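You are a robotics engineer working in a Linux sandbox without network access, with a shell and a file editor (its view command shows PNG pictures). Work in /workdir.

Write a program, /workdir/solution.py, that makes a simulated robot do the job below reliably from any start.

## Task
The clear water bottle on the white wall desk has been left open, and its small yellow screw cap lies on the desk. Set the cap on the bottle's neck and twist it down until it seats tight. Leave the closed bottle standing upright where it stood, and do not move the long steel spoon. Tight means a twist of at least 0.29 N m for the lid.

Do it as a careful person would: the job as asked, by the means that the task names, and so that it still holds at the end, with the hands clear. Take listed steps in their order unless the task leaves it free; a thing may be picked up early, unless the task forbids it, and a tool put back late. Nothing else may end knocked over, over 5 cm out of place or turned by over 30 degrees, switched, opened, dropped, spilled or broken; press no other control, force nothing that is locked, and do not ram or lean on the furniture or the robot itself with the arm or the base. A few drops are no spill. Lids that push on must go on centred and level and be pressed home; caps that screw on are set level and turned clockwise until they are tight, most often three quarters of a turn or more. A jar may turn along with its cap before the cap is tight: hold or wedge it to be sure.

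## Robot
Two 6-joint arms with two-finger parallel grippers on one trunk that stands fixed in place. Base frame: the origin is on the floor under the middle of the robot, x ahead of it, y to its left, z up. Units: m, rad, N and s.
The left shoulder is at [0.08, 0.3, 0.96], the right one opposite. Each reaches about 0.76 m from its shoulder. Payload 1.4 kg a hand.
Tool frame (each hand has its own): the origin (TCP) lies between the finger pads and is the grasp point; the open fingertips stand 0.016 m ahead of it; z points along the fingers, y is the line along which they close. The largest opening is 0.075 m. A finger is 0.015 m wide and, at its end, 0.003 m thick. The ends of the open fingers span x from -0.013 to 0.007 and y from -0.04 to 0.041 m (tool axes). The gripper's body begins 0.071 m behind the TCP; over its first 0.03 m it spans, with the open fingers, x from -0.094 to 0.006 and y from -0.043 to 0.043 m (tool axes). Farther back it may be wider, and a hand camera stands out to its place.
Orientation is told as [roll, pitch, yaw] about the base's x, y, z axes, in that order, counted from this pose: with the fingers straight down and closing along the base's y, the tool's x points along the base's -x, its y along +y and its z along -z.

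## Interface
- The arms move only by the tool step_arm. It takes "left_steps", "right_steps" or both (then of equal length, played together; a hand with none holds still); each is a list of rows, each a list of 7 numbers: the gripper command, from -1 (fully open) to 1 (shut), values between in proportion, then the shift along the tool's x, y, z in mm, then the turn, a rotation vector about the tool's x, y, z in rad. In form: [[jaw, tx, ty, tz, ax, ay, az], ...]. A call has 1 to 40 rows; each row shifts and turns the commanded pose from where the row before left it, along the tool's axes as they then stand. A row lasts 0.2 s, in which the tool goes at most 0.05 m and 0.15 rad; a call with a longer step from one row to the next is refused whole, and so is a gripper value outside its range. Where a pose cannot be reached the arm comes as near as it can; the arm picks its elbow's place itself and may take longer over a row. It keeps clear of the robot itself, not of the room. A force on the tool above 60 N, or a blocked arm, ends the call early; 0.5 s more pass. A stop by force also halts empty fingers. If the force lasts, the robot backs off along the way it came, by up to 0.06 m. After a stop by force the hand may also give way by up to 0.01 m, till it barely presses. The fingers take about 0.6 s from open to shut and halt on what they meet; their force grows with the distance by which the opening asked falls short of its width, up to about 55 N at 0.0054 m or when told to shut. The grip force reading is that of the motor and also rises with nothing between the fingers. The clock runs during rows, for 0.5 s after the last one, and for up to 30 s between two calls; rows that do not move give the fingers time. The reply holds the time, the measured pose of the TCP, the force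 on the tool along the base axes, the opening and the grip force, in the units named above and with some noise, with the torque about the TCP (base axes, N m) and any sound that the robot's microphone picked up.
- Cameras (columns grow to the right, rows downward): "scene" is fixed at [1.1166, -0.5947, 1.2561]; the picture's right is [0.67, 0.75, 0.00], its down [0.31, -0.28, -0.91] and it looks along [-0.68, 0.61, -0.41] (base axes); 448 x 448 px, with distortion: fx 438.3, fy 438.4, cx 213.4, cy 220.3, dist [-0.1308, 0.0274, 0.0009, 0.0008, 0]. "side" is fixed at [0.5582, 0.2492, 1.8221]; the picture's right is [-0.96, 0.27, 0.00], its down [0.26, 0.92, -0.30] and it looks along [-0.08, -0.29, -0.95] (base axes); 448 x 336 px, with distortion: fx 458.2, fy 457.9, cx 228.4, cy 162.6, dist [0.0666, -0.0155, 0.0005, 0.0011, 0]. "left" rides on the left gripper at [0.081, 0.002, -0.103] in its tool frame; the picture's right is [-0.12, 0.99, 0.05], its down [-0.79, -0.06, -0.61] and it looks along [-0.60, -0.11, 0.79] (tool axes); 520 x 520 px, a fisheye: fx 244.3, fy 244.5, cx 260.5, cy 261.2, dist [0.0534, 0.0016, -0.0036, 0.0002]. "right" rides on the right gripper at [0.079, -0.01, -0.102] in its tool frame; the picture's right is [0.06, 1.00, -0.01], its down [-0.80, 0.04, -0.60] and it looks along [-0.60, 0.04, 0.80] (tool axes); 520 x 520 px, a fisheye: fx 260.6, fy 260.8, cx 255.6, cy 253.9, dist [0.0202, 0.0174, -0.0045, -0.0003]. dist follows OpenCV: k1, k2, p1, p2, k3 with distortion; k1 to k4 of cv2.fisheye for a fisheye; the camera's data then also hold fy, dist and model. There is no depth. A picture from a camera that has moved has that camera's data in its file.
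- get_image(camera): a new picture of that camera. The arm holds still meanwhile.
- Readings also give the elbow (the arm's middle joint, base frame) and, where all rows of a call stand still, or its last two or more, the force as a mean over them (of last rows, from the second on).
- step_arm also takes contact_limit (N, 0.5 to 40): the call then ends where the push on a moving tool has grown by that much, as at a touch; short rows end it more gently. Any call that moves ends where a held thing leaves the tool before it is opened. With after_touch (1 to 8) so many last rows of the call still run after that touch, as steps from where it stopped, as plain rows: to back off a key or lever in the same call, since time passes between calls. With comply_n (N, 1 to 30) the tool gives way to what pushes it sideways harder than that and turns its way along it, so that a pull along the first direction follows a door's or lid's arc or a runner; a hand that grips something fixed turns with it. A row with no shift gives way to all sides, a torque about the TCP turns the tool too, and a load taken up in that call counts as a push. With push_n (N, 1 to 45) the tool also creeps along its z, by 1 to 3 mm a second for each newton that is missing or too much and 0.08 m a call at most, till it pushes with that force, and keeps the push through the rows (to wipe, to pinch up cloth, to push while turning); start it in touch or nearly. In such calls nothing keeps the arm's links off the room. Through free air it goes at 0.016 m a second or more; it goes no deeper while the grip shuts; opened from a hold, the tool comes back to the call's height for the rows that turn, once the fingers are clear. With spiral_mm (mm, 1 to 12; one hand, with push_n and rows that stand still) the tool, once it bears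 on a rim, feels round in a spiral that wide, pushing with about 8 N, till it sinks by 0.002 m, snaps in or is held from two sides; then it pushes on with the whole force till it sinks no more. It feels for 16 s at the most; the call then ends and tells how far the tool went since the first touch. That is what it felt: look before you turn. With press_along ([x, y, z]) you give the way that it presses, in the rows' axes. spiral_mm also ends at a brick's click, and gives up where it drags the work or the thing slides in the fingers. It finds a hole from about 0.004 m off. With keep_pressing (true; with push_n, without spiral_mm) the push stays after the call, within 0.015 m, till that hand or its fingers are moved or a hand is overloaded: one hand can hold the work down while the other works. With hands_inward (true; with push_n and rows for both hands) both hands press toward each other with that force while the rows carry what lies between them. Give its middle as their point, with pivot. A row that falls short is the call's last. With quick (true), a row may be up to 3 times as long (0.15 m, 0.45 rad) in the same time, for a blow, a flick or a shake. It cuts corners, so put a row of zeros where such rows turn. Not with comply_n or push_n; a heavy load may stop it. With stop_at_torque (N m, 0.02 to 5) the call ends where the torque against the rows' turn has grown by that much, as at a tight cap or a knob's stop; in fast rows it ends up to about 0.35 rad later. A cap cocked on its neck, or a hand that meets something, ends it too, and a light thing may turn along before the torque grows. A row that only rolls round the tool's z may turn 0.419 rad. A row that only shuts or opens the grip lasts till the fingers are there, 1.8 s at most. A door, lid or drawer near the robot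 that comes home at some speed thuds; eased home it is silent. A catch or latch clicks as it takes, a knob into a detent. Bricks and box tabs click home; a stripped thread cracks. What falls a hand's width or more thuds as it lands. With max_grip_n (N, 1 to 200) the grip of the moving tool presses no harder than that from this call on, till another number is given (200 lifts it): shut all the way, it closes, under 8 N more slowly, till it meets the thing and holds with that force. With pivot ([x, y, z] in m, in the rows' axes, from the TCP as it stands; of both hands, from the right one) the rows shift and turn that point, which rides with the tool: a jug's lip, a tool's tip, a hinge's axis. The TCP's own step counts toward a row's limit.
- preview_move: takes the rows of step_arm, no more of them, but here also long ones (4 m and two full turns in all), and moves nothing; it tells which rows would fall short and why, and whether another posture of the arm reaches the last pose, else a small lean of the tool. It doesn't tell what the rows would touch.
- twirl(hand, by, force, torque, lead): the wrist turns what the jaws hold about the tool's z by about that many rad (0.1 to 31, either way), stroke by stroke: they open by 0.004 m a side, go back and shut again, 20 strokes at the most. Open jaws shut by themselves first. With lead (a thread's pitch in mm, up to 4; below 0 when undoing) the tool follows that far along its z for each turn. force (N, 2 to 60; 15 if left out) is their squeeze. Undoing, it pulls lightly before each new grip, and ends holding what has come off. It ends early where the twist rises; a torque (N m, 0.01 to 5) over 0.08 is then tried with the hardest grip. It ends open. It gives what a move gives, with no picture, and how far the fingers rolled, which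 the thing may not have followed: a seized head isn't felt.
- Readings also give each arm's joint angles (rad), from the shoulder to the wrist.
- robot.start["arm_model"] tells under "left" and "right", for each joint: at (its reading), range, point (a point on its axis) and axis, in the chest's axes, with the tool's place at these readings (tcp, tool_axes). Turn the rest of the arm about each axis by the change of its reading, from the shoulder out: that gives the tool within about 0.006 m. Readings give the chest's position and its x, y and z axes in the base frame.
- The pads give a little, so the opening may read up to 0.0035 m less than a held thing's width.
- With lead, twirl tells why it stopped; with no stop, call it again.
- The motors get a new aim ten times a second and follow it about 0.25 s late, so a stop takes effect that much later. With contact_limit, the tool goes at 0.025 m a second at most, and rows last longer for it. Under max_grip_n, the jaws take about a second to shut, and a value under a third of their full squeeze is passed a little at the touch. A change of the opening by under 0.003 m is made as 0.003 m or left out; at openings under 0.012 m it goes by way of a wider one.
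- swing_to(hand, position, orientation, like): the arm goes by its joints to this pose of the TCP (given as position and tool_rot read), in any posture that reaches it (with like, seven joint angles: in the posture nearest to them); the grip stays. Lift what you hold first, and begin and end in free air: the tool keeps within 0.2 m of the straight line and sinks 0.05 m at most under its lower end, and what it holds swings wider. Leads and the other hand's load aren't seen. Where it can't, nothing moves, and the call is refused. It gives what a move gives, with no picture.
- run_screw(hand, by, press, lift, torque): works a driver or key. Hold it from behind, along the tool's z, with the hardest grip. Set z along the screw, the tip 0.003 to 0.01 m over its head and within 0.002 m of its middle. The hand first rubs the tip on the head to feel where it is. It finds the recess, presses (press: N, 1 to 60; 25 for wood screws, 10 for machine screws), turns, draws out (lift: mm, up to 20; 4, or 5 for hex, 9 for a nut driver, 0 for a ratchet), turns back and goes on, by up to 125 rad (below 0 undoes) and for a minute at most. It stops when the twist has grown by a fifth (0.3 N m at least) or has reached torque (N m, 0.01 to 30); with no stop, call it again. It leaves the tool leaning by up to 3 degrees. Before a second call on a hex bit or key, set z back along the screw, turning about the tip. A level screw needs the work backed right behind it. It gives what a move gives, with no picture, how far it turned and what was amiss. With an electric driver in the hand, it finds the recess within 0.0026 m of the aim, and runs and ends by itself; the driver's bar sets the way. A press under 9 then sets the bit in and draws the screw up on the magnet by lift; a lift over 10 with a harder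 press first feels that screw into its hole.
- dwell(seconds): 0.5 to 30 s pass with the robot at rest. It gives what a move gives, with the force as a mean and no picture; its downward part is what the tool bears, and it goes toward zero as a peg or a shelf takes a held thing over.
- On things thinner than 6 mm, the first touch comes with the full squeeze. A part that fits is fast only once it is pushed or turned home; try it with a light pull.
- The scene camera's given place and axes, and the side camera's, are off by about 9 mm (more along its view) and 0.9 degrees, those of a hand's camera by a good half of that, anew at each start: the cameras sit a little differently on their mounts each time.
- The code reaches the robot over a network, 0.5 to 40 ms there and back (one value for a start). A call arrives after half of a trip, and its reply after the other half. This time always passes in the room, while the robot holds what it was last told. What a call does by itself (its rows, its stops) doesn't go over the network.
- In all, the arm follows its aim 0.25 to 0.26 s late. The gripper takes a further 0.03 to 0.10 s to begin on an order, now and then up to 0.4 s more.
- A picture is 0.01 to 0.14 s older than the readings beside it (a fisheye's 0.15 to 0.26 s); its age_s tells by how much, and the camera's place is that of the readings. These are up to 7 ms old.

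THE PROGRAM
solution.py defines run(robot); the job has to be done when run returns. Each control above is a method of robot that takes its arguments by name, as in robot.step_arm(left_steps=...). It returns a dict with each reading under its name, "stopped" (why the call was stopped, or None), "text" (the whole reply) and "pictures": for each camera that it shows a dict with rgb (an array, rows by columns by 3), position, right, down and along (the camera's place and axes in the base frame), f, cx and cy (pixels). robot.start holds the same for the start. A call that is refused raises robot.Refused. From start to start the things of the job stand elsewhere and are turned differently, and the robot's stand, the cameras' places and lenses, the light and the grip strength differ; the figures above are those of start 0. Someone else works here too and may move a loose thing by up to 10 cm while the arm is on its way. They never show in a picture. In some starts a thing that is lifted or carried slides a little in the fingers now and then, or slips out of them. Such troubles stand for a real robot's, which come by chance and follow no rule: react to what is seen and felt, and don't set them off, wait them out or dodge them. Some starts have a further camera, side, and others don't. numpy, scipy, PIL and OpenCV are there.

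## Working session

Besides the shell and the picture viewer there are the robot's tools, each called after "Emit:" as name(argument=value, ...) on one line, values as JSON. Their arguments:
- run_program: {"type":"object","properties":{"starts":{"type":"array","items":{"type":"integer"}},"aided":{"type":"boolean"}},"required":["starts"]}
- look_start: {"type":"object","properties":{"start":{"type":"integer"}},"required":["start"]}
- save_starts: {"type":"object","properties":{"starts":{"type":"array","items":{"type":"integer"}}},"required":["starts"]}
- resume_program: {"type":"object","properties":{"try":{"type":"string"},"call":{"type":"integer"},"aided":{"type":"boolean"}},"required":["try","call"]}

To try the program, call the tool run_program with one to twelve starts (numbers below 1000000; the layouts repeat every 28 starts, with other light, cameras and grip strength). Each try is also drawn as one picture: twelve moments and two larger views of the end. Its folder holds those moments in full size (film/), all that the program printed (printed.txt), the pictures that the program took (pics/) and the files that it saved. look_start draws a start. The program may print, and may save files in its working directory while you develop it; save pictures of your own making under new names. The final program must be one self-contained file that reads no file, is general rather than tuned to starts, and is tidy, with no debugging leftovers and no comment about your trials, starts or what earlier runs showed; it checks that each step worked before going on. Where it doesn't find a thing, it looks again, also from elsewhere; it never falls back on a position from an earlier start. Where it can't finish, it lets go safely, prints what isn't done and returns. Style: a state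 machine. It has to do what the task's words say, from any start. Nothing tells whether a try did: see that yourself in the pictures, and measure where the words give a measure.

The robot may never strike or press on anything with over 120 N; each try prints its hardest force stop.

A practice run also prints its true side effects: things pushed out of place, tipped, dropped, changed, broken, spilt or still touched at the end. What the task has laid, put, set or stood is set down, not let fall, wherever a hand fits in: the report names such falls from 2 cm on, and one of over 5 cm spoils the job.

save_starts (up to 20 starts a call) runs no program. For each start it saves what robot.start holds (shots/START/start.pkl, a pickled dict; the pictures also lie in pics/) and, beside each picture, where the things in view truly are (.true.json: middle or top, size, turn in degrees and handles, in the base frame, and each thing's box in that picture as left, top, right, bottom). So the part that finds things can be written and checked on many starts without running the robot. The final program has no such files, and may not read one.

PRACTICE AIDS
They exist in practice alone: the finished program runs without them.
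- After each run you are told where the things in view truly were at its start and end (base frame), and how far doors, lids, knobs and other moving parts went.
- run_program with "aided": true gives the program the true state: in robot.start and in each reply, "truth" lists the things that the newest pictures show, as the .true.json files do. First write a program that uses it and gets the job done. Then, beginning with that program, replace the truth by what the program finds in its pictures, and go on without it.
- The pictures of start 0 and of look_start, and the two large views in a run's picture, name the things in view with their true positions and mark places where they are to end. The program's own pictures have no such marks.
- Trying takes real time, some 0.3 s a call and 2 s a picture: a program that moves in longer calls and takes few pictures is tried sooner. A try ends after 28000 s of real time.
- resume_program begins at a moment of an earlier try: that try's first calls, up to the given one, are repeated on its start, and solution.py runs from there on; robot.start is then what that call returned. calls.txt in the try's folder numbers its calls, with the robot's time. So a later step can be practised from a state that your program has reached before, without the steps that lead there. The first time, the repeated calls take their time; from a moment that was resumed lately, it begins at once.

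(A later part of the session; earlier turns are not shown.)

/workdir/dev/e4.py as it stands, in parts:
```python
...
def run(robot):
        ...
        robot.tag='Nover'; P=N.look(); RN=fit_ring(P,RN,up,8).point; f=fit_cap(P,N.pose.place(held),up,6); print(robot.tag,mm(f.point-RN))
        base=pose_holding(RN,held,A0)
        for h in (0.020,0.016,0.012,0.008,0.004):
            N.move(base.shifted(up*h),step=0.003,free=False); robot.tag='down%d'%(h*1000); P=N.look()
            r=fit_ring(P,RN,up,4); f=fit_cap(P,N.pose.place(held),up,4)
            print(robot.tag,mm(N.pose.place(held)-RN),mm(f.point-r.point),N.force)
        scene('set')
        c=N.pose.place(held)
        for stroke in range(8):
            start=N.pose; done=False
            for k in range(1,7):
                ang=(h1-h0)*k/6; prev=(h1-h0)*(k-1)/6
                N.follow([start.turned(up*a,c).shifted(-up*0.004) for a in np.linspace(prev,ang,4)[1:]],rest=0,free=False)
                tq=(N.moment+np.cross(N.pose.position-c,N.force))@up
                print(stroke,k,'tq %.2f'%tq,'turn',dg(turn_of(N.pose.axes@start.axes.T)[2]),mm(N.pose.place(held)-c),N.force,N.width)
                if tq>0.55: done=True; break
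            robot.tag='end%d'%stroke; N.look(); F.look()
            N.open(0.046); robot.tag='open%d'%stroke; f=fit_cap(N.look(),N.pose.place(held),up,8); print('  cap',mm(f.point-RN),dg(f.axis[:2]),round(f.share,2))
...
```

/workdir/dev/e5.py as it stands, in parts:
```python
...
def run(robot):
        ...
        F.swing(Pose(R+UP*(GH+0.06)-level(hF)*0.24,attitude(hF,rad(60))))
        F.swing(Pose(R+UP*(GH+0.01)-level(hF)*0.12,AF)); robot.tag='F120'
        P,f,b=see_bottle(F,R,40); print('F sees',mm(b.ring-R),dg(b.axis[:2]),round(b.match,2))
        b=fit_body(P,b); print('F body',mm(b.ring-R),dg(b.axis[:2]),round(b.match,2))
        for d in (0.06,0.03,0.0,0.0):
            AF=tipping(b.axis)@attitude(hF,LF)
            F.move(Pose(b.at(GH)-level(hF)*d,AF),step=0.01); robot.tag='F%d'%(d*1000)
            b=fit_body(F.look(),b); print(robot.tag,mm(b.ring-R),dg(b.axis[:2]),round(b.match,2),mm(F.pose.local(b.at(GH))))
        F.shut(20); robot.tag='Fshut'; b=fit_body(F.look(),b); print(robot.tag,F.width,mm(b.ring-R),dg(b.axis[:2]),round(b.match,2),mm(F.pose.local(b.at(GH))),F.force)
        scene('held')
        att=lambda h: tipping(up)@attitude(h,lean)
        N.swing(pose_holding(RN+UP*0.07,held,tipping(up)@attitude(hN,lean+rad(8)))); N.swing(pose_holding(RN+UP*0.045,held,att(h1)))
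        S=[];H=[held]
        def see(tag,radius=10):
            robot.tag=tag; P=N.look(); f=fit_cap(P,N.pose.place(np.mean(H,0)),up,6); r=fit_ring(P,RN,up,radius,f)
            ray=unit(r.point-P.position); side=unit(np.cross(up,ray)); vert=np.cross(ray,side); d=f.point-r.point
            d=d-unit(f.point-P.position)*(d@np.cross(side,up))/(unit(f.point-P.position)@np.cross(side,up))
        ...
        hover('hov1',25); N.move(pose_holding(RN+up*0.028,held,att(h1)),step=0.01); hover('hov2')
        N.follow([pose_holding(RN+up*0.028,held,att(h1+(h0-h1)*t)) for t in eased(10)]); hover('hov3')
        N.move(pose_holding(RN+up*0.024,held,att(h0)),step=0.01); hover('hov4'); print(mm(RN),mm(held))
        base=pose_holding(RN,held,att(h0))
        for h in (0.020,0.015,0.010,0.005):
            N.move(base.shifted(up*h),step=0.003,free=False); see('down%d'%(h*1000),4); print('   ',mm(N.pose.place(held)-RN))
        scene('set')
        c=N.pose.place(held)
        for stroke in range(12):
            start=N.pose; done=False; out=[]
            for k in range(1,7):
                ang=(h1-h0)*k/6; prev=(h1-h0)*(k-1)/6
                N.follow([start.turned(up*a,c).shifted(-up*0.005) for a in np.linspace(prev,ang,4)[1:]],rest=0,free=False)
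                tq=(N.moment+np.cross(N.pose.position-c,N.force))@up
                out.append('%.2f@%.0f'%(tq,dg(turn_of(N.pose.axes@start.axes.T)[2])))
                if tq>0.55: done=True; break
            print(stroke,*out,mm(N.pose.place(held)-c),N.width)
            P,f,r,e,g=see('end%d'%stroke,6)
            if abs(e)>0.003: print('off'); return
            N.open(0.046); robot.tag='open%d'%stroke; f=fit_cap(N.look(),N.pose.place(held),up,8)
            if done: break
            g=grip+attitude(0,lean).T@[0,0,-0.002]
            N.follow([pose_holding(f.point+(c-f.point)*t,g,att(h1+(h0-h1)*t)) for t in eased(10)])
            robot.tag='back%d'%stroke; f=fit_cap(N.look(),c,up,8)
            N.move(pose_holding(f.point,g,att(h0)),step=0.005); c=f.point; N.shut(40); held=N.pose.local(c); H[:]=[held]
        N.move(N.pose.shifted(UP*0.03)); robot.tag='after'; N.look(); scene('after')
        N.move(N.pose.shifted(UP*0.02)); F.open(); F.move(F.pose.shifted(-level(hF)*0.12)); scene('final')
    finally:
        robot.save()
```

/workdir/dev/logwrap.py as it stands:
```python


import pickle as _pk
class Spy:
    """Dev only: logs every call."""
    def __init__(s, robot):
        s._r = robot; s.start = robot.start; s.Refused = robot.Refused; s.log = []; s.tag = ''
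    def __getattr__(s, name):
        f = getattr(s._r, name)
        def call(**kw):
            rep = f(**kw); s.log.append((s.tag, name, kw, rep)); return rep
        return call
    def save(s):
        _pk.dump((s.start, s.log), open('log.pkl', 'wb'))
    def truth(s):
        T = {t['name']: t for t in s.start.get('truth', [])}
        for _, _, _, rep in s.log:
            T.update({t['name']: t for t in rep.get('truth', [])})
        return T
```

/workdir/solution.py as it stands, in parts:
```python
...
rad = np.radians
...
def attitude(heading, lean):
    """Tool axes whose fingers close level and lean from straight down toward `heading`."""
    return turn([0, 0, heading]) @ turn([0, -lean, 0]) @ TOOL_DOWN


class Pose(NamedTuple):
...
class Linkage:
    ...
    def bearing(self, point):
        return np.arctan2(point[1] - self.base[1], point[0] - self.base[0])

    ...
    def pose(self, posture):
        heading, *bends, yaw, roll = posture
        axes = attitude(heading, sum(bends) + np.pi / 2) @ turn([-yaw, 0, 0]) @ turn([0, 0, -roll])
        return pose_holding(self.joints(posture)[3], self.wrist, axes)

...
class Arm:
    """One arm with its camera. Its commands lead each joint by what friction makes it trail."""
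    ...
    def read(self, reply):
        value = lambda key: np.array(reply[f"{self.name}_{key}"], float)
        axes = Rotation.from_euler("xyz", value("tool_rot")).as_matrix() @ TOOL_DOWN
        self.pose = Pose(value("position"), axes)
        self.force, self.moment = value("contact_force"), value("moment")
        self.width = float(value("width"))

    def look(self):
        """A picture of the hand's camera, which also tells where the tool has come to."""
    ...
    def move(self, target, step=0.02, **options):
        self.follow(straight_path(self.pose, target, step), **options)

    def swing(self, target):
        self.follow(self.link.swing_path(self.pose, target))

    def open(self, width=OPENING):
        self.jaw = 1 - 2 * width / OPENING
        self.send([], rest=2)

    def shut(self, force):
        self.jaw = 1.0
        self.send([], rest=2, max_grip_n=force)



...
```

View /workdir/m1.png

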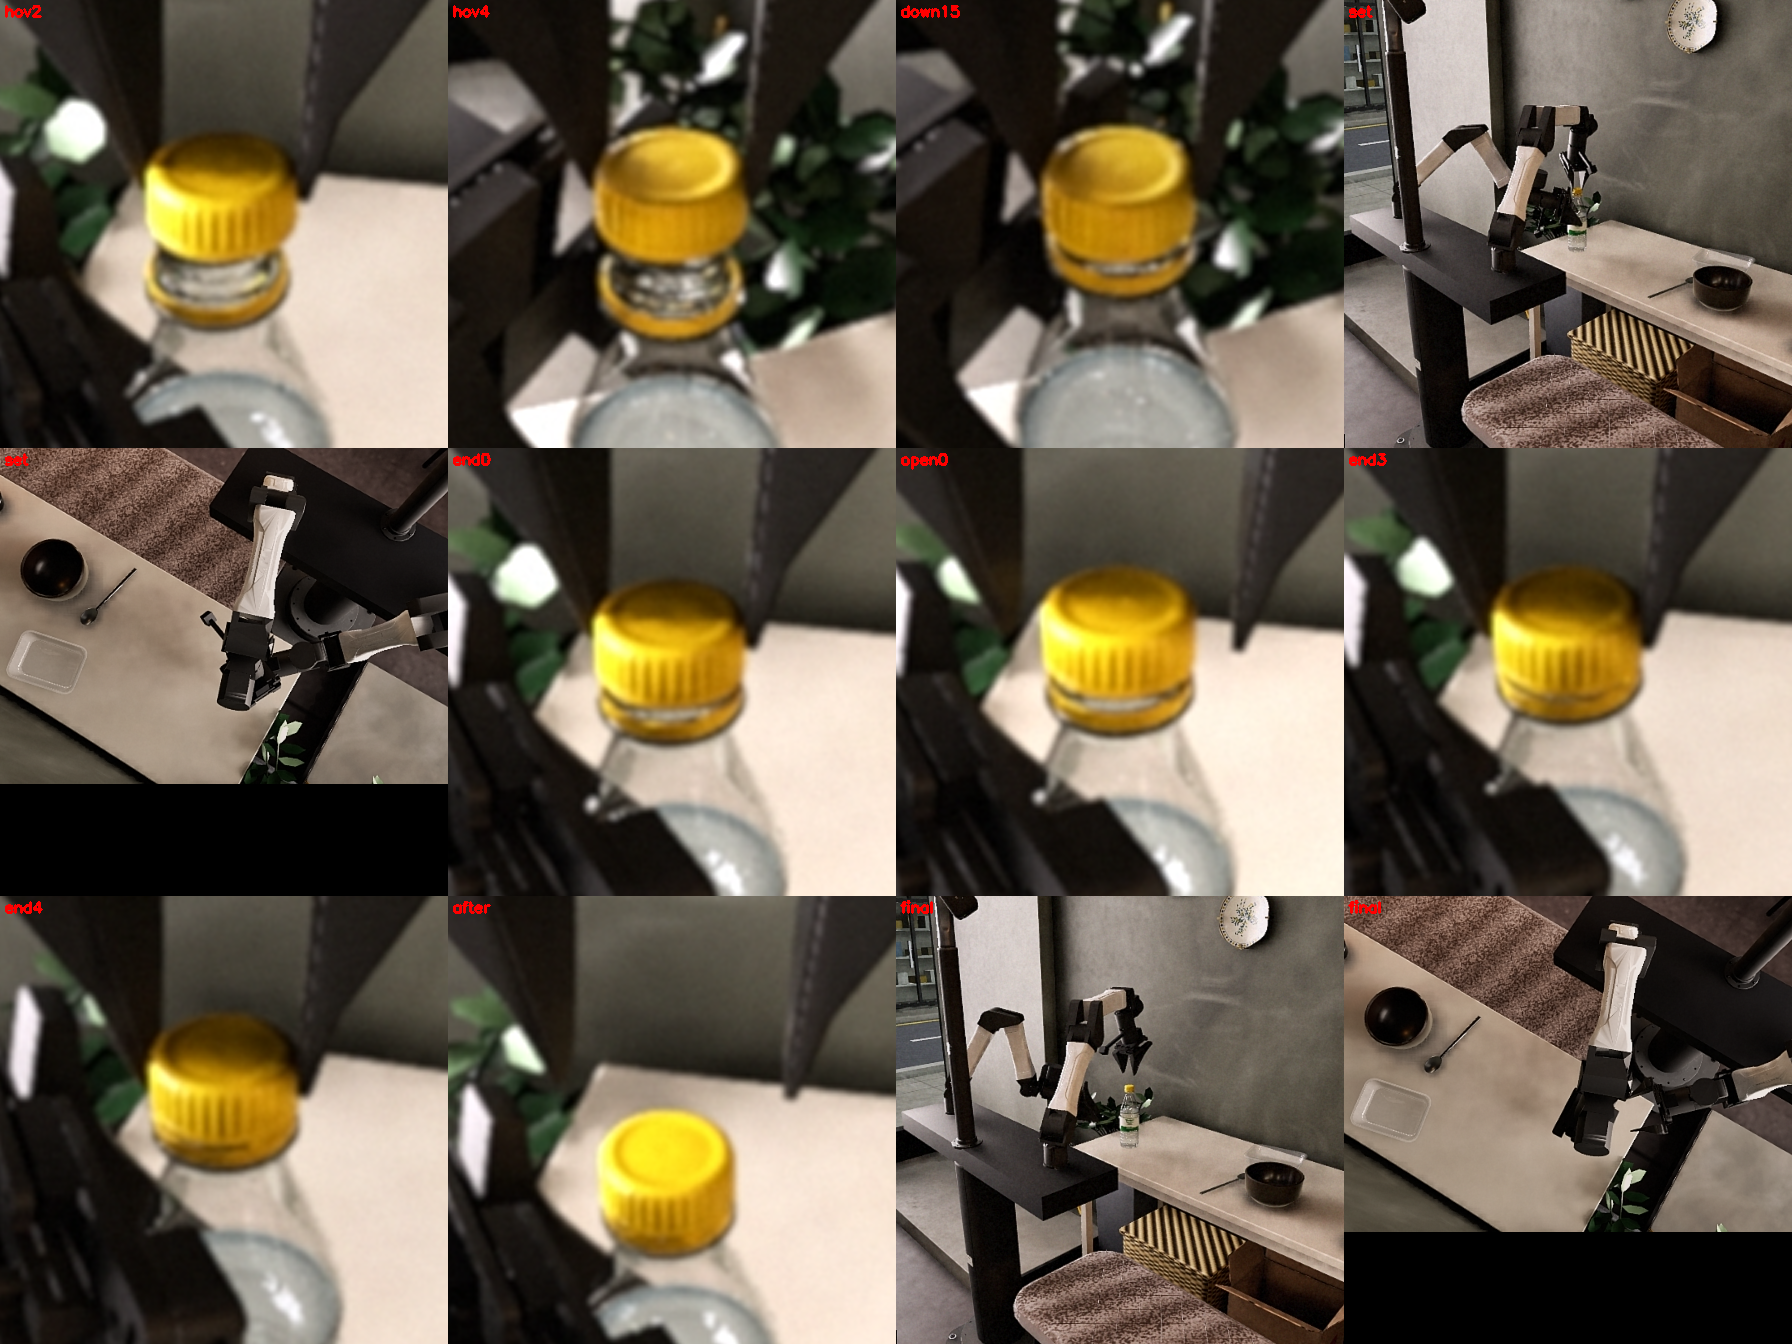

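```bash
cd /workdir/dev
python - <<'EOF'
s=open('e5.py').read()
s=s.replace("F.shut(20)","F.shut(55)").replace("N.shut(40)","N.shut(55)")
s=s.replace("if tq>0.55: done=True; break","""if tq>0.3: hits+=1; print('   ',N.force,N.moment,F.moment,F.width,[l for l in robot.log[-1][3]['text'].split('\\n') if not l.startswith(('left','right','chest','time'))])
                if hits>8: done=True; break""").replace("        for stroke in range(12):","        hits=0\n        for stroke in range(8):")
open('e6.py','w').write(s)
EOF
cat parts/p*.py logwrap.py e6.py > ../solution.py
```

```text
(no output)
```

Emit:
run_program(starts=[24,52], aided=true)

```text
start 24: the program ran to its end; ended at 110 s after 88 calls; force stops 0; side effects: desk water is still touched; picture: runs/009_start24/film.png
truly, at the start (base frame, m): water bottle middle [0.488, -0.135, 0.848], turned -40.0 degrees; long spoon middle [0.487, -0.551, 0.743], turned -9.0 degrees; lid middle [0.483, -0.351, 0.748], turned -89.0 degrees; earthenware pot middle [0.51, -0.69, 0.779], turned -117.0 degrees; clear tub middle [0.715, -0.571, 0.759], turned -76.0 degrees
truly, at the end (base frame, m): water bottle middle [0.489, -0.134, 0.848], turned -40.0 degrees; long spoon middle [0.487, -0.551, 0.743], turned -9.0 degrees; lid middle [0.59, -0.228, 0.748], turned -61.0 degrees
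truly, parts that move: cardboard box left flap turns from -90 (shut) to 60 (open) degrees: 10.1 at the start, 10.1 to 10.1 on the way, 10.1 at the end; hamper lid turns from 0 (shut) to 60 (open) degrees: -0 at the start, -0 to -0 on the way, -0 at the end
9] 0.92 [4.7, 0.7]
h0 [483.8, -351.2, 744.0] [1.4, -0.3, -0.4] 0.9 [1.2 0.4 3.4]
width 0.0307
lift 0.0307 [1.1, 0.3, 11.4] 0.92 [4.7, 3.9]
F sees [4.0, -6.5, -2.8] [0.6, -2.1] 0.77
F body [7.5, -9.3, -1.9] [0.8, -1.9] 0.82
F60 [8.3, -6.3, 0.4] [0.5, -2.2] 0.83 [-14.4, 2.4, 55.7]
F30 [11.8, -5.1, 1.8] [1.4, -1.4] 0.77 [-9.7, 0.1, 30.0]
F0 [10.5, -4.0, 2.8] [1.1, -1.7] 0.8 [0.7, 1.4, -1.8]
F0 [9.7, -4.6, 3.2] [0.5, -2.2] 0.8 [-5.1, 0.8, -0.0]
Fshut 0.0587 [10.9, -8.5, 4.1] [0.2, -2.4] 0.84 [-8.4, -0.1, 3.4] [ 1.5 -2.8 -0.4]
hov1 side -1.6 high 44.4 ring [489.5, -136.1, 938.6] 0.86 held [1.4, 0.3, 10.8] [3.6, 3.3] true [1.0, -1.0, 31.5] 0 -76.0 0 -40.0 [-5.1 -2.3 -2.7]
hov2 side -1.0 high 27.1 ring [492.0, -135.3, 936.8] 0.89 held [0.5, 0.4, 12.3] [1.9, 1.8] true [0.0, -1.0, 14.5] 0 -76.0 0 -40.0 [4. 1. 1.]
hov3 side -0.1 high 30.5 ring [489.4, -136.0, 939.0] 0.84 held [0.6, 0.3, 11.3] [2.4, -1.2] true [1.0, 2.0, 16.5] 1 -16.0 0 -40.0 [-5.7 -2.3 -2.6]
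hov4 side 1.6 high 25.1 ring [491.3, -130.8, 933.3] 0.79 held [0.7, 0.3, 11.3] [2.1, -0.3] true [0.0, 1.0, 9.5] 1 -16.0 0 -40.0 [6.4 2.4 0.7]
[490.0, -135.5, 937.9] [0.9, 0.3, 11.4]
down20 side -0.1 high 21.9 ring [489.8, -133.8, 937.6] 0.79 held [1.0, 0.3, 10.7] [2.4, 0.1] true [1.0, 2.0, 6.5] 1 -16.0 0 -40.0 [4.5 0.9 1.3]
    [-0.1, 1.0, 22.0]
down15 side 0.3 high 21.3 ring [490.5, -135.1, 938.4] 0.77 held [0.8, 0.4, 10.9] [0.6, 0.4] true [2.0, 3.0, 6.5] 1 -16.0 0 -40.0 [6.2 2.1 3.1]
    [0.7, 1.3, 21.0]
down10 side 0.1 high 21.3 ring [490.4, -135.4, 938.1] 0.86 held [1.3, 0.2, 10.2] [0.5, 0.7] true [2.0, 3.0, 6.5] 1 -16.0 0 -40.0 [2.  1.1 3.6]
    [0.8, 1.3, 20.5]
down5 side -0.0 high 21.4 ring [490.3, -135.4, 938.1] 0.78 held [1.1, 0.3, 10.5] [0.4, -0.2] true [2.0, 3.0, 6.5] 2 -16.0 0 -40.0 [2.5 0.8 7.4]
    [0.9, 1.4, 20.4]
0 0.01@-10 0.06@-20 0.06@-30 -0.01@-40 0.04@-50 0.04@-60 [2.2, -3.0, 0.1] 0.0307
end0 side -2.8 high 21.0 ring [490.3, -135.1, 938.3] 1.0 held [0.5, 0.5, 12.4] [-0.7, 3.5] true [4.0, -2.0, 6.5] 2 -76.0 0 -40.0 [-5.2 -3.3  0.4]
1 0.05@-10 0.04@-20 0.06@-30 0.07@-40 0.09@-50 0.08@-60 [0.4, -2.0, -0.1] 0.0
end1 side -2.2 high 24.1 ring [490.9, -134.3, 939.1] 0.89 held [-0.2, -7.6, 10.8] [2.3, -2.0] true [102.0, -94.0, -206.5] 180 -61.0 0 -40.0 [-5.4 -4.  -1.5]
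2 0.04@-10 0.08@-20 0.03@-30 0.06@-40 0.01@-50 0.10@-60 [0.3, 1.5, -3.9] 0.0
end2 side 4.1 high 24.5 ring [494.2, -133.7, 936.6] 0.88 held [3.0, -5.2, 4.7] [2.8, 0.3] true [101.0, -94.0, -206.5] 180 -61.0 0 -40.0 [-0.6 -2.  -0.3]
off

start 52: the program ran to its end; ended at 133 s after 114 calls; force stops 0; side effects: desk water is still touched; desk water/cap is still touched; picture: runs/009_start52/film.png
truly, at the start (base frame, m): water bottle middle [0.488, -0.135, 0.848], turned -40.0 degrees; long spoon middle [0.487, -0.551, 0.743], turned -9.0 degrees; lid middle [0.483, -0.351, 0.748], turned -89.0 degrees; earthenware pot middle [0.51, -0.69, 0.779], turned -117.0 degrees; clear tub middle [0.715, -0.571, 0.759], turned -76.0 degrees
truly, at the end (base frame, m): water bottle middle [0.484, -0.138, 0.848], turned -45.0 degrees; long spoon middle [0.487, -0.551, 0.743], turned -9.0 degrees; lid middle [0.483, -0.138, 0.951], turned 69.0 degrees
truly, parts that move: hamper lid turns from 0 (shut) to 60 (open) degrees: -0 at the start, -0 to -0 on the way, -0 at the end
75.0 0 -40.0 [-6.4 -2.4 -2.9]
hov2 side 0.9 high 27.7 ring [494.3, -137.7, 934.7] 0.93 held [6.1, 0.0, 9.9] [2.4, -0.6] true [5.0, 2.0, 10.5] 1 -76.0 0 -40.0 [ 0.6 -0.1  1.1]
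hov3 side -2.3 high 26.2 ring [490.7, -134.8, 937.0] 0.82 held [7.1, -0.2, 8.1] [2.3, 1.1] true [3.0, 0.0, 12.5] 2 -16.0 0 -40.0 [-7.4 -1.8 -3.3]
hov4 side -2.3 high 19.5 ring [489.7, -135.8, 940.2] 0.75 held [7.6, -0.2, 7.2] [2.1, 3.1] true [3.0, 0.0, 6.5] 1 -15.0 0 -40.0 [6.3 2.1 3.9]
[489.5, -136.6, 940.6] [6.6, -0.0, 8.9]
down20 side -0.4 high 18.4 ring [489.5, -136.8, 940.5] 0.82 held [7.3, -0.2, 7.6] [2.8, 2.1] true [1.0, 0.0, 5.5] 1 -15.0 0 -40.0 [3.  1.2 0.3]
    [0.7, -0.3, 18.4]
down15 side 0.4 high 12.1 ring [490.9, -137.1, 940.6] 0.84 held [7.2, -0.2, 7.7] [2.7, 1.6] true [1.0, 0.0, -0.5] 1 -15.0 0 -40.0 [6.  2.5 2.2]
    [0.9, -0.7, 12.4]
down10 side 0.4 high 12.2 ring [490.8, -137.2, 940.4] 0.78 held [7.2, -0.2, 7.8] [2.7, 1.4] true [1.0, 0.0, -0.5] 0 -15.0 0 -40.0 [6.1 2.9 2.7]
    [0.8, -0.8, 12.2]
down5 side 0.5 high 12.1 ring [490.2, -137.1, 940.4] 0.77 held [7.4, -0.3, 7.5] [2.5, 1.8] true [0.0, 0.0, -0.5] 0 -15.0 0 -40.0 [6.9 1.8 4.6]
    [0.2, -0.3, 12.0]
0 0.10@-10 0.08@-20 0.01@-30 0.06@-40 0.08@-50 0.03@-59 [-0.9, -0.1, -0.9] 0.0304
end0 side -0.5 high 11.2 ring [489.2, -136.8, 940.2] 0.63 held [6.1, -0.0, 9.4] [2.3, 1.3] true [0.0, 0.0, -0.5] 0 -74.0 0 -40.0 [-4.5 -2.  -0.8]
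1 0.08@-10 0.05@-20 0.07@-30 0.02@-40 0.14@-50 0.08@-60 [-1.4, 0.5, -0.9] 0.0307
end1 side -0.5 high 10.7 ring [489.1, -137.0, 940.0] 0.62 held [0.8, -0.1, 11.8] [3.5, 0.4] true [0.0, 0.0, -1.5] 0 -134.0 0 -40.0 [3.8 2.1 4.2]
2 0.06@-10 0.04@-20 0.09@-30 0.08@-40 0.03@-50 0.05@-60 [-1.6, -0.8, -1.2] 0.0307
end2 side -0.5 high 10.2 ring [489.2, -137.4, 940.1] 0.62 held [0.4, -0.0, 14.6] [2.5, 0.7] true [0.0, 0.0, -2.5] 0 167.0 0 -40.0 [-0.3  0.7  2.2]
3 0.07@-10 0.07@-20 0.08@-30 0.07@-40 0.04@-49 0.10@-60 [0.0, -1.8, -1.0] 0.0304
end3 side -0.4 high 9.4 ring [489.5, -138.7, 940.1] 0.68 held [2.5, 0.0, 15.9] [2.7, 1.0] true [0.0, 0.0, -2.5] 0 106.0 0 -40.0 [-4.6 -1.6  0.2]
    [4.8 0.1 3.3] [0.25 0.18 0.92] [0.07 0.06 0.01] 0.0592 []
    [ 1.  -1.8  2.3] [0.32 0.08 1.27] [0.07 0.06 0.01] 0.0592 []
    [-5.2 -4.7  0.2] [0.25 0.05 1.54] [0.07 0.06 0.01] 0.0592 []
4 0.09@-10 0.01@-19 0.06@-30 0.94@-35 1.29@-42 1.55@-51 [-2.4, -2.8, -0.9] 0.0307
end4 side -6.1 high 10.9 ring [485.2, -134.7, 936.1] 0.32 held [3.2, -0.1, 10.0] [2.0, 0.4] true [-1.0, 0.0, -3.5] 1 69.0 1 -45.0 [-5.2 -4.7  0.2]
off
```

```bash
cd /workdir/dev
cat > e7.py <<'EOF'

def run(robot):
    robot=Spy(robot)
    L,R=Arm(robot,'left'),Arm(robot,'right')
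    try:
        for a in (L,R):
            p=a.pose.position; a.move(Pose(p+[0,0,0.13],attitude(a.link.bearing(p),rad(10))),step=0.03)
        for a,s in ((L,1),(R,-1)):
            for k,(x,y,z,h,l) in enumerate([(0.38,0.26,1.08,-20,40),(0.40,0.12,1.08,-5,40),(0.42,0.36,1.08,-35,40)]):
                if s<0 and k: continue
                a.swing(Pose(np.array([x,y*s,z]),attitude(rad(h*s),rad(l)))); robot.tag='s%d'%k; a.look()
    finally:
        robot.save()
EOF
cat parts/p*.py logwrap.py e7.py > ../solution.py
```

```text
(no output)
```

Emit:
run_program(starts=[1,4,6,7,12,19,21,23,24,27,38,45], aided=true)

```text
start 1: the program ran to its end; ended at 18 s after 10 calls; force stops 0; side effects: none; picture: runs/010_start1/film.png
truly, at the start (base frame, m): water bottle middle [0.715, 0.107, 0.839], turned 70.0 degrees; long spoon middle [0.762, -0.136, 0.734], turned 28.0 degrees; lid middle [0.64, 0.021, 0.739], turned -52.0 degrees
truly, at the end (base frame, m): water bottle middle [0.715, 0.107, 0.839], turned 70.0 degrees; long spoon middle [0.762, -0.136, 0.734], turned 28.0 degrees

start 4: the program ran to its end; ended at 22 s after 10 calls; force stops 0; side effects: none; picture: runs/010_start4/film.png
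truly, at the start (base frame, m): water bottle middle [0.478, 0.316, 0.841], turned -68.0 degrees; long spoon middle [0.792, 0.018, 0.737], turned 39.0 degrees
truly, at the end (base frame, m): water bottle middle [0.478, 0.316, 0.841], turned -68.0 degrees; long spoon middle [0.792, 0.018, 0.737], turned 39.0 degrees

start 6: the program ran to its end; ended at 18 s after 10 calls; force stops 0; side effects: none; picture: runs/010_start6/film.png
truly, at the start (base frame, m): water bottle middle [0.519, 0.048, 0.842], turned -4.0 degrees; long spoon middle [0.747, -0.066, 0.738], turned 34.0 degrees; lid middle [0.609, 0.079, 0.742], turned -46.0 degrees
truly, at the end (base frame, m): water bottle middle [0.519, 0.048, 0.842], turned -4.0 degrees; long spoon middle [0.747, -0.066, 0.738], turned 34.0 degrees

start 7: the program ran to its end; ended at 18 s after 10 calls; force stops 0; side effects: none; picture: runs/010_start7/film.png
truly, at the start (base frame, m): water bottle middle [0.579, 0.096, 0.844], turned -77.0 degrees; long spoon middle [0.766, -0.108, 0.74], turned 30.0 degrees; lid middle [0.638, 0.046, 0.744], turned -50.0 degrees
truly, at the end (base frame, m): water bottle middle [0.579, 0.096, 0.844], turned -77.0 degrees; long spoon middle [0.766, -0.108, 0.74], turned 30.0 degrees

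start 12: the program ran to its end; ended at 18 s after 10 calls; force stops 0; side effects: none; picture: runs/010_start12/film.png
truly, at the start (base frame, m): water bottle middle [0.49, 0.156, 0.839], turned 65.0 degrees; long spoon middle [0.783, -0.051, 0.735], turned 35.0 degrees; lid middle [0.643, 0.091, 0.739], turned -45.0 degrees
truly, at the end (base frame, m): water bottle middle [0.49, 0.156, 0.839], turned 65.0 degrees; long spoon middle [0.783, -0.051, 0.735], turned 35.0 degrees

start 19: the program ran to its end; ended at 18 s after 10 calls; force stops 0; side effects: none; picture: runs/010_start19/film.png
truly, at the start (base frame, m): water bottle middle [0.509, 0.021, 0.844], turned 135.0 degrees; long spoon middle [0.711, -0.161, 0.739], turned 28.0 degrees; lid middle [0.589, -0.003, 0.744], turned -52.0 degrees; earthenware pot middle [0.817, -0.3, 0.775], turned -64.0 degrees
truly, at the end (base frame, m): water bottle middle [0.509, 0.021, 0.844], turned 135.0 degrees; long spoon middle [0.711, -0.161, 0.739], turned 28.0 degrees

start 21: the program ran to its end; ended at 17 s after 10 calls; force stops 0; side effects: none; picture: runs/010_start21/film.png
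truly, at the start (base frame, m): water bottle middle [0.404, 0.036, 0.847], turned -26.0 degrees; long spoon middle [0.69, -0.154, 0.742], turned 30.0 degrees; lid middle [0.562, 0.0, 0.747], turned -50.0 degrees
truly, at the end (base frame, m): water bottle middle [0.404, 0.036, 0.847], turned -26.0 degrees; long spoon middle [0.69, -0.154, 0.742], turned 30.0 degrees

start 23: the program ran to its end; ended at 18 s after 10 calls; force stops 0; side effects: none; picture: runs/010_start23/film.png
truly, at the start (base frame, m): water bottle middle [0.733, 0.126, 0.847], turned 29.0 degrees; long spoon middle [0.796, -0.081, 0.743], turned 33.0 degrees; lid middle [0.662, 0.067, 0.747], turned -47.0 degrees
truly, at the end (base frame, m): water bottle middle [0.733, 0.126, 0.847], turned 29.0 degrees; long spoon middle [0.796, -0.081, 0.743], turned 33.0 degrees

start 24: the program ran to its end; ended at 18 s after 10 calls; force stops 0; side effects: none; picture: runs/010_start24/film.png
truly, at the start (base frame, m): water bottle middle [0.488, -0.135, 0.848], turned -40.0 degrees; long spoon middle [0.487, -0.551, 0.743], turned -9.0 degrees; lid middle [0.483, -0.351, 0.748], turned -89.0 degrees; earthenware pot middle [0.51, -0.69, 0.779], turned -117.0 degrees; clear tub middle [0.715, -0.571, 0.759], turned -76.0 degrees
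truly, at the end (base frame, m): water bottle middle [0.488, -0.135, 0.848], turned -40.0 degrees; long spoon middle [0.487, -0.551, 0.743], turned -9.0 degrees; lid middle [0.483, -0.351, 0.748], turned -89.0 degrees

start 27: the program ran to its end; ended at 18 s after 10 calls; force stops 0; side effects: none; picture: runs/010_start27/film.png
truly, at the start (base frame, m): water bottle middle [0.456, 0.11, 0.853], turned -51.0 degrees; long spoon middle [0.69, -0.082, 0.749], turned 36.0 degrees; lid middle [0.548, 0.058, 0.753], turned -44.0 degrees
truly, at the end (base frame, m): water bottle middle [0.456, 0.11, 0.853], turned -51.0 degrees; long spoon middle [0.69, -0.082, 0.749], turned 36.0 degrees

start 38: the program ran to its end; ended at 18 s after 10 calls; force stops 0; side effects: none; picture: runs/010_start38/film.png
truly, at the start (base frame, m): water bottle middle [0.643, 0.192, 0.843], turned 120.0 degrees; long spoon middle [0.791, -0.087, 0.739], turned 32.0 degrees; lid middle [0.659, 0.063, 0.743], turned -48.0 degrees
truly, at the end (base frame, m): water bottle middle [0.643, 0.192, 0.843], turned 120.0 degrees; long spoon middle [0.791, -0.087, 0.739], turned 32.0 degrees

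start 45: the program ran to its end; ended at 18 s after 10 calls; force stops 0; side effects: none; picture: runs/010_start45/film.png
truly, at the start (base frame, m): water bottle middle [0.478, 0.3, 0.849], turned -83.0 degrees; long spoon middle [0.71, -0.03, 0.745], turned 40.0 degrees; lid middle [0.559, 0.1, 0.749], turned -40.0 degrees
truly, at the end (base frame, m): water bottle middle [0.478, 0.3, 0.849], turned -83.0 degrees; long spoon middle [0.71, -0.03, 0.745], turned 40.0 degrees; lid middle [0.559, 0.1, 0.749], turned -40.0 degrees
```

```bash
cd /workdir; ls dev dev/parts runs; cat dev/parts/p1_geom.py dev/parts/p2_link.py
```

```text
dev:
e1.py
e2.py
e3.py
e4.py
e5.py
e6.py
e7.py
exp_base.py
kin.py
lib.py
logwrap.py
parts
t1.py
t10.py
t11.py
t12.py
t13.py
t14.py
t15.py
t16.py
t17.py
t18.py
t2.py
t3.py
t4.py
t5.py
t6.py
t7.py
t8.py
t9.py
topview.py
util.py
v1.py
v2.py
v3.py

dev/parts:
p0_head.py
p1_geom.py
p2_link.py
p3_camera.py
p4_arm.py
p5_things.py

runs:
003_start0
004_start0
004_start11
004_start12
004_start19
004_start2
004_start20
004_start22
004_start23
004_start24
004_start27
004_start5
004_start9
005_start17
005_start20
005_start24
006_start24
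007_start24
008_start17
008_start24
009_start24
009_start52
010_start1
010_start12
010_start19
010_start21
010_start23
010_start24
010_start27
010_start38
010_start4
010_start45
010_start6
010_start7


# ---------------------------------------------------------------- geometry

UP = np.array([0.0, 0.0, 1.0])
TOOL_DOWN = np.diag([-1.0, 1.0, -1.0])
rad = np.radians


def norm(v):
    return np.linalg.norm(v, axis=-1)


def unit(v):
    v = np.asarray(v, float)
    return v / np.maximum(norm(v), 1e-12)[..., None]


def turn(vector):
    return Rotation.from_rotvec(vector).as_matrix()


def turn_of(matrix):
    return Rotation.from_matrix(matrix).as_rotvec()


def tipping(axis):
    """The least rotation that takes the base's z to `axis`."""
    cross = np.cross(UP, axis)
    return turn(unit(cross) * np.arctan2(norm(cross), axis[2]))


def level(heading):
    heading = np.asarray(heading, float)
    return np.stack([np.cos(heading), np.sin(heading), 0 * heading], -1)


def attitude(heading, lean):
    """Tool axes whose fingers close level and lean from straight down toward `heading`."""
    return turn([0, 0, heading]) @ turn([0, -lean, 0]) @ TOOL_DOWN


class Pose(NamedTuple):
    position: np.ndarray
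    axes: np.ndarray

    def place(self, local):
        return self.position + np.asarray(local) @ self.axes.T

    def local(self, point):
        return (np.asarray(point) - self.position) @ self.axes

    def shifted(self, by):
        return Pose(self.position + by, self.axes)

    def turned(self, vector, about):
        rotation = turn(vector)
        return Pose(about + rotation @ (self.position - about), rotation @ self.axes)


def pose_holding(point, local, axes):
    """The pose with these axes that has its own point `local` at `point`."""
    return Pose(point - axes @ np.asarray(local), axes)


def rows_between(start, end, step, swing):
    return max(norm(end.position - start.position) / step, norm(turn_of(end.axes @ start.axes.T)) / swing)


def eased(rows):
    """Shares of a way that takes so many rows at full speed, with a gentle start and end."""
    paces = [0.5] + [1.0] * int(np.ceil(max(rows - 1.4, 0))) + [0.6, 0.3] if rows > 0.5 else [1.0]
    return np.cumsum(paces) / np.sum(paces)


def straight_path(start, end, step=0.02, swing=0.08):
    shift, rotation = end.position - start.position, turn_of(end.axes @ start.axes.T)
    return [Pose(start.position + shift * t, turn(rotation * t) @ start.axes)
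            for t in eased(rows_between(start, end, step, swing))]



# -------------------------------------------------------------- kinematics

class Linkage:
    """Closed-form kinematics of one arm.

    A posture is: the heading of the arm's plane, the bends of shoulder, elbow
    and wrist in that plane (upward), the wrist's yaw and the hand's roll.
    """

    def __init__(self, model, chest):
        point, axis = np.array(model["point"]) + chest, np.array(model["axis"])
        at, limits = np.array(model["at"]), np.array(model["range"])
        axes = Rotation.from_matrix(np.array(model["tool_axes"]).T).as_matrix()
        wrist = point[6] + axis[6] * ((point[5] - point[6]) @ axis[6])
        links = np.diff([point[1], point[3], point[4], wrist], axis=0)
        self.base = np.array([*point[0, :2], point[1, 2]])
        self.offset = norm(point[1] - self.base)
        self.lengths = norm(links)
        self.wrist = (wrist - model["tcp"] - chest) @ axes
        rises = np.arctan2(links[:, 2], links @ np.cross(axis[1], UP))
        bends = -np.diff([0.0, *rises])
        self.bend_limits = limits[[1, 3, 4]] + (bends - at[[1, 3, 4]])[:, None]
        self.yaw_limit = np.ptp(limits[5]) / 2
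        self.roll_limit = np.ptp(limits[6]) / 2

    def bearing(self, point):
        return np.arctan2(point[1] - self.base[1], point[0] - self.base[0])

    def distance(self, point):
        return norm((point - self.base)[..., :2])

    def solve(self, pose):
        """The posture for a pose, and the angle it has to spare (below 0: out of reach)."""
        wrist = pose.place(self.wrist)
        heading = self.bearing(wrist)
        out, across = level(heading), level(heading + np.pi / 2)
        finger = pose.axes[:, 2]
        yaw = np.arcsin(np.clip(finger @ across, -1, 1))
        third = np.arctan2(finger[2], finger @ out)
        side = np.cos(yaw) * across - np.sin(yaw) * (np.cos(third) * out + np.sin(third) * UP)
        roll = np.arctan2(-side @ pose.axes[:, 0], side @ pose.axes[:, 1])
        upper, fore, link = self.lengths
        r = self.distance(wrist) - self.offset - link * np.cos(third)
        z = wrist[2] - self.base[2] - link * np.sin(third)
        stretch = (r * r + z * z - upper ** 2 - fore ** 2) / (2 * upper * fore)
        bend = np.arccos(np.clip(stretch, -1, 1))
        first = np.arctan2(z, r) + np.arctan2(fore * np.sin(bend), upper + fore * np.cos(bend))
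        bends = np.array([-first, bend, first - bend - third])
        spare = min((bends - self.bend_limits[:, 0]).min(), (self.bend_limits[:, 1] - bends).min(),
                    self.yaw_limit - abs(yaw), self.roll_limit - abs(roll), 4 * (1 - stretch))
        return np.array([heading, *-bends, yaw, roll]), spare

    def joints(self, posture):
        """Shoulder, elbow, the wrist's pitch joint and the wrist's middle."""
        out, rises = level(posture[0]), np.cumsum(posture[1:4])[:, None]
        links = self.lengths[:, None] * (np.cos(rises) * out + np.sin(rises) * UP)
        return np.cumsum([self.base + self.offset * out, *links], axis=0)

    def pose(self, posture):
        heading, *bends, yaw, roll = posture
        axes = attitude(heading, sum(bends) + np.pi / 2) @ turn([-yaw, 0, 0]) @ turn([0, 0, -roll])
        return pose_holding(self.joints(posture)[3], self.wrist, axes)

    def swing_path(self, start, end, step=0.03, swing=0.1):
        """Poses on the way by the joints, which stays within reach."""
        a, b = self.solve(start)[0], self.solve(end)[0]
        rows = max(1.2 * rows_between(start, end, step, swing), np.abs(b - a).max() / swing)
        return [self.pose(a + (b - a) * t) for t in eased(rows)]
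```

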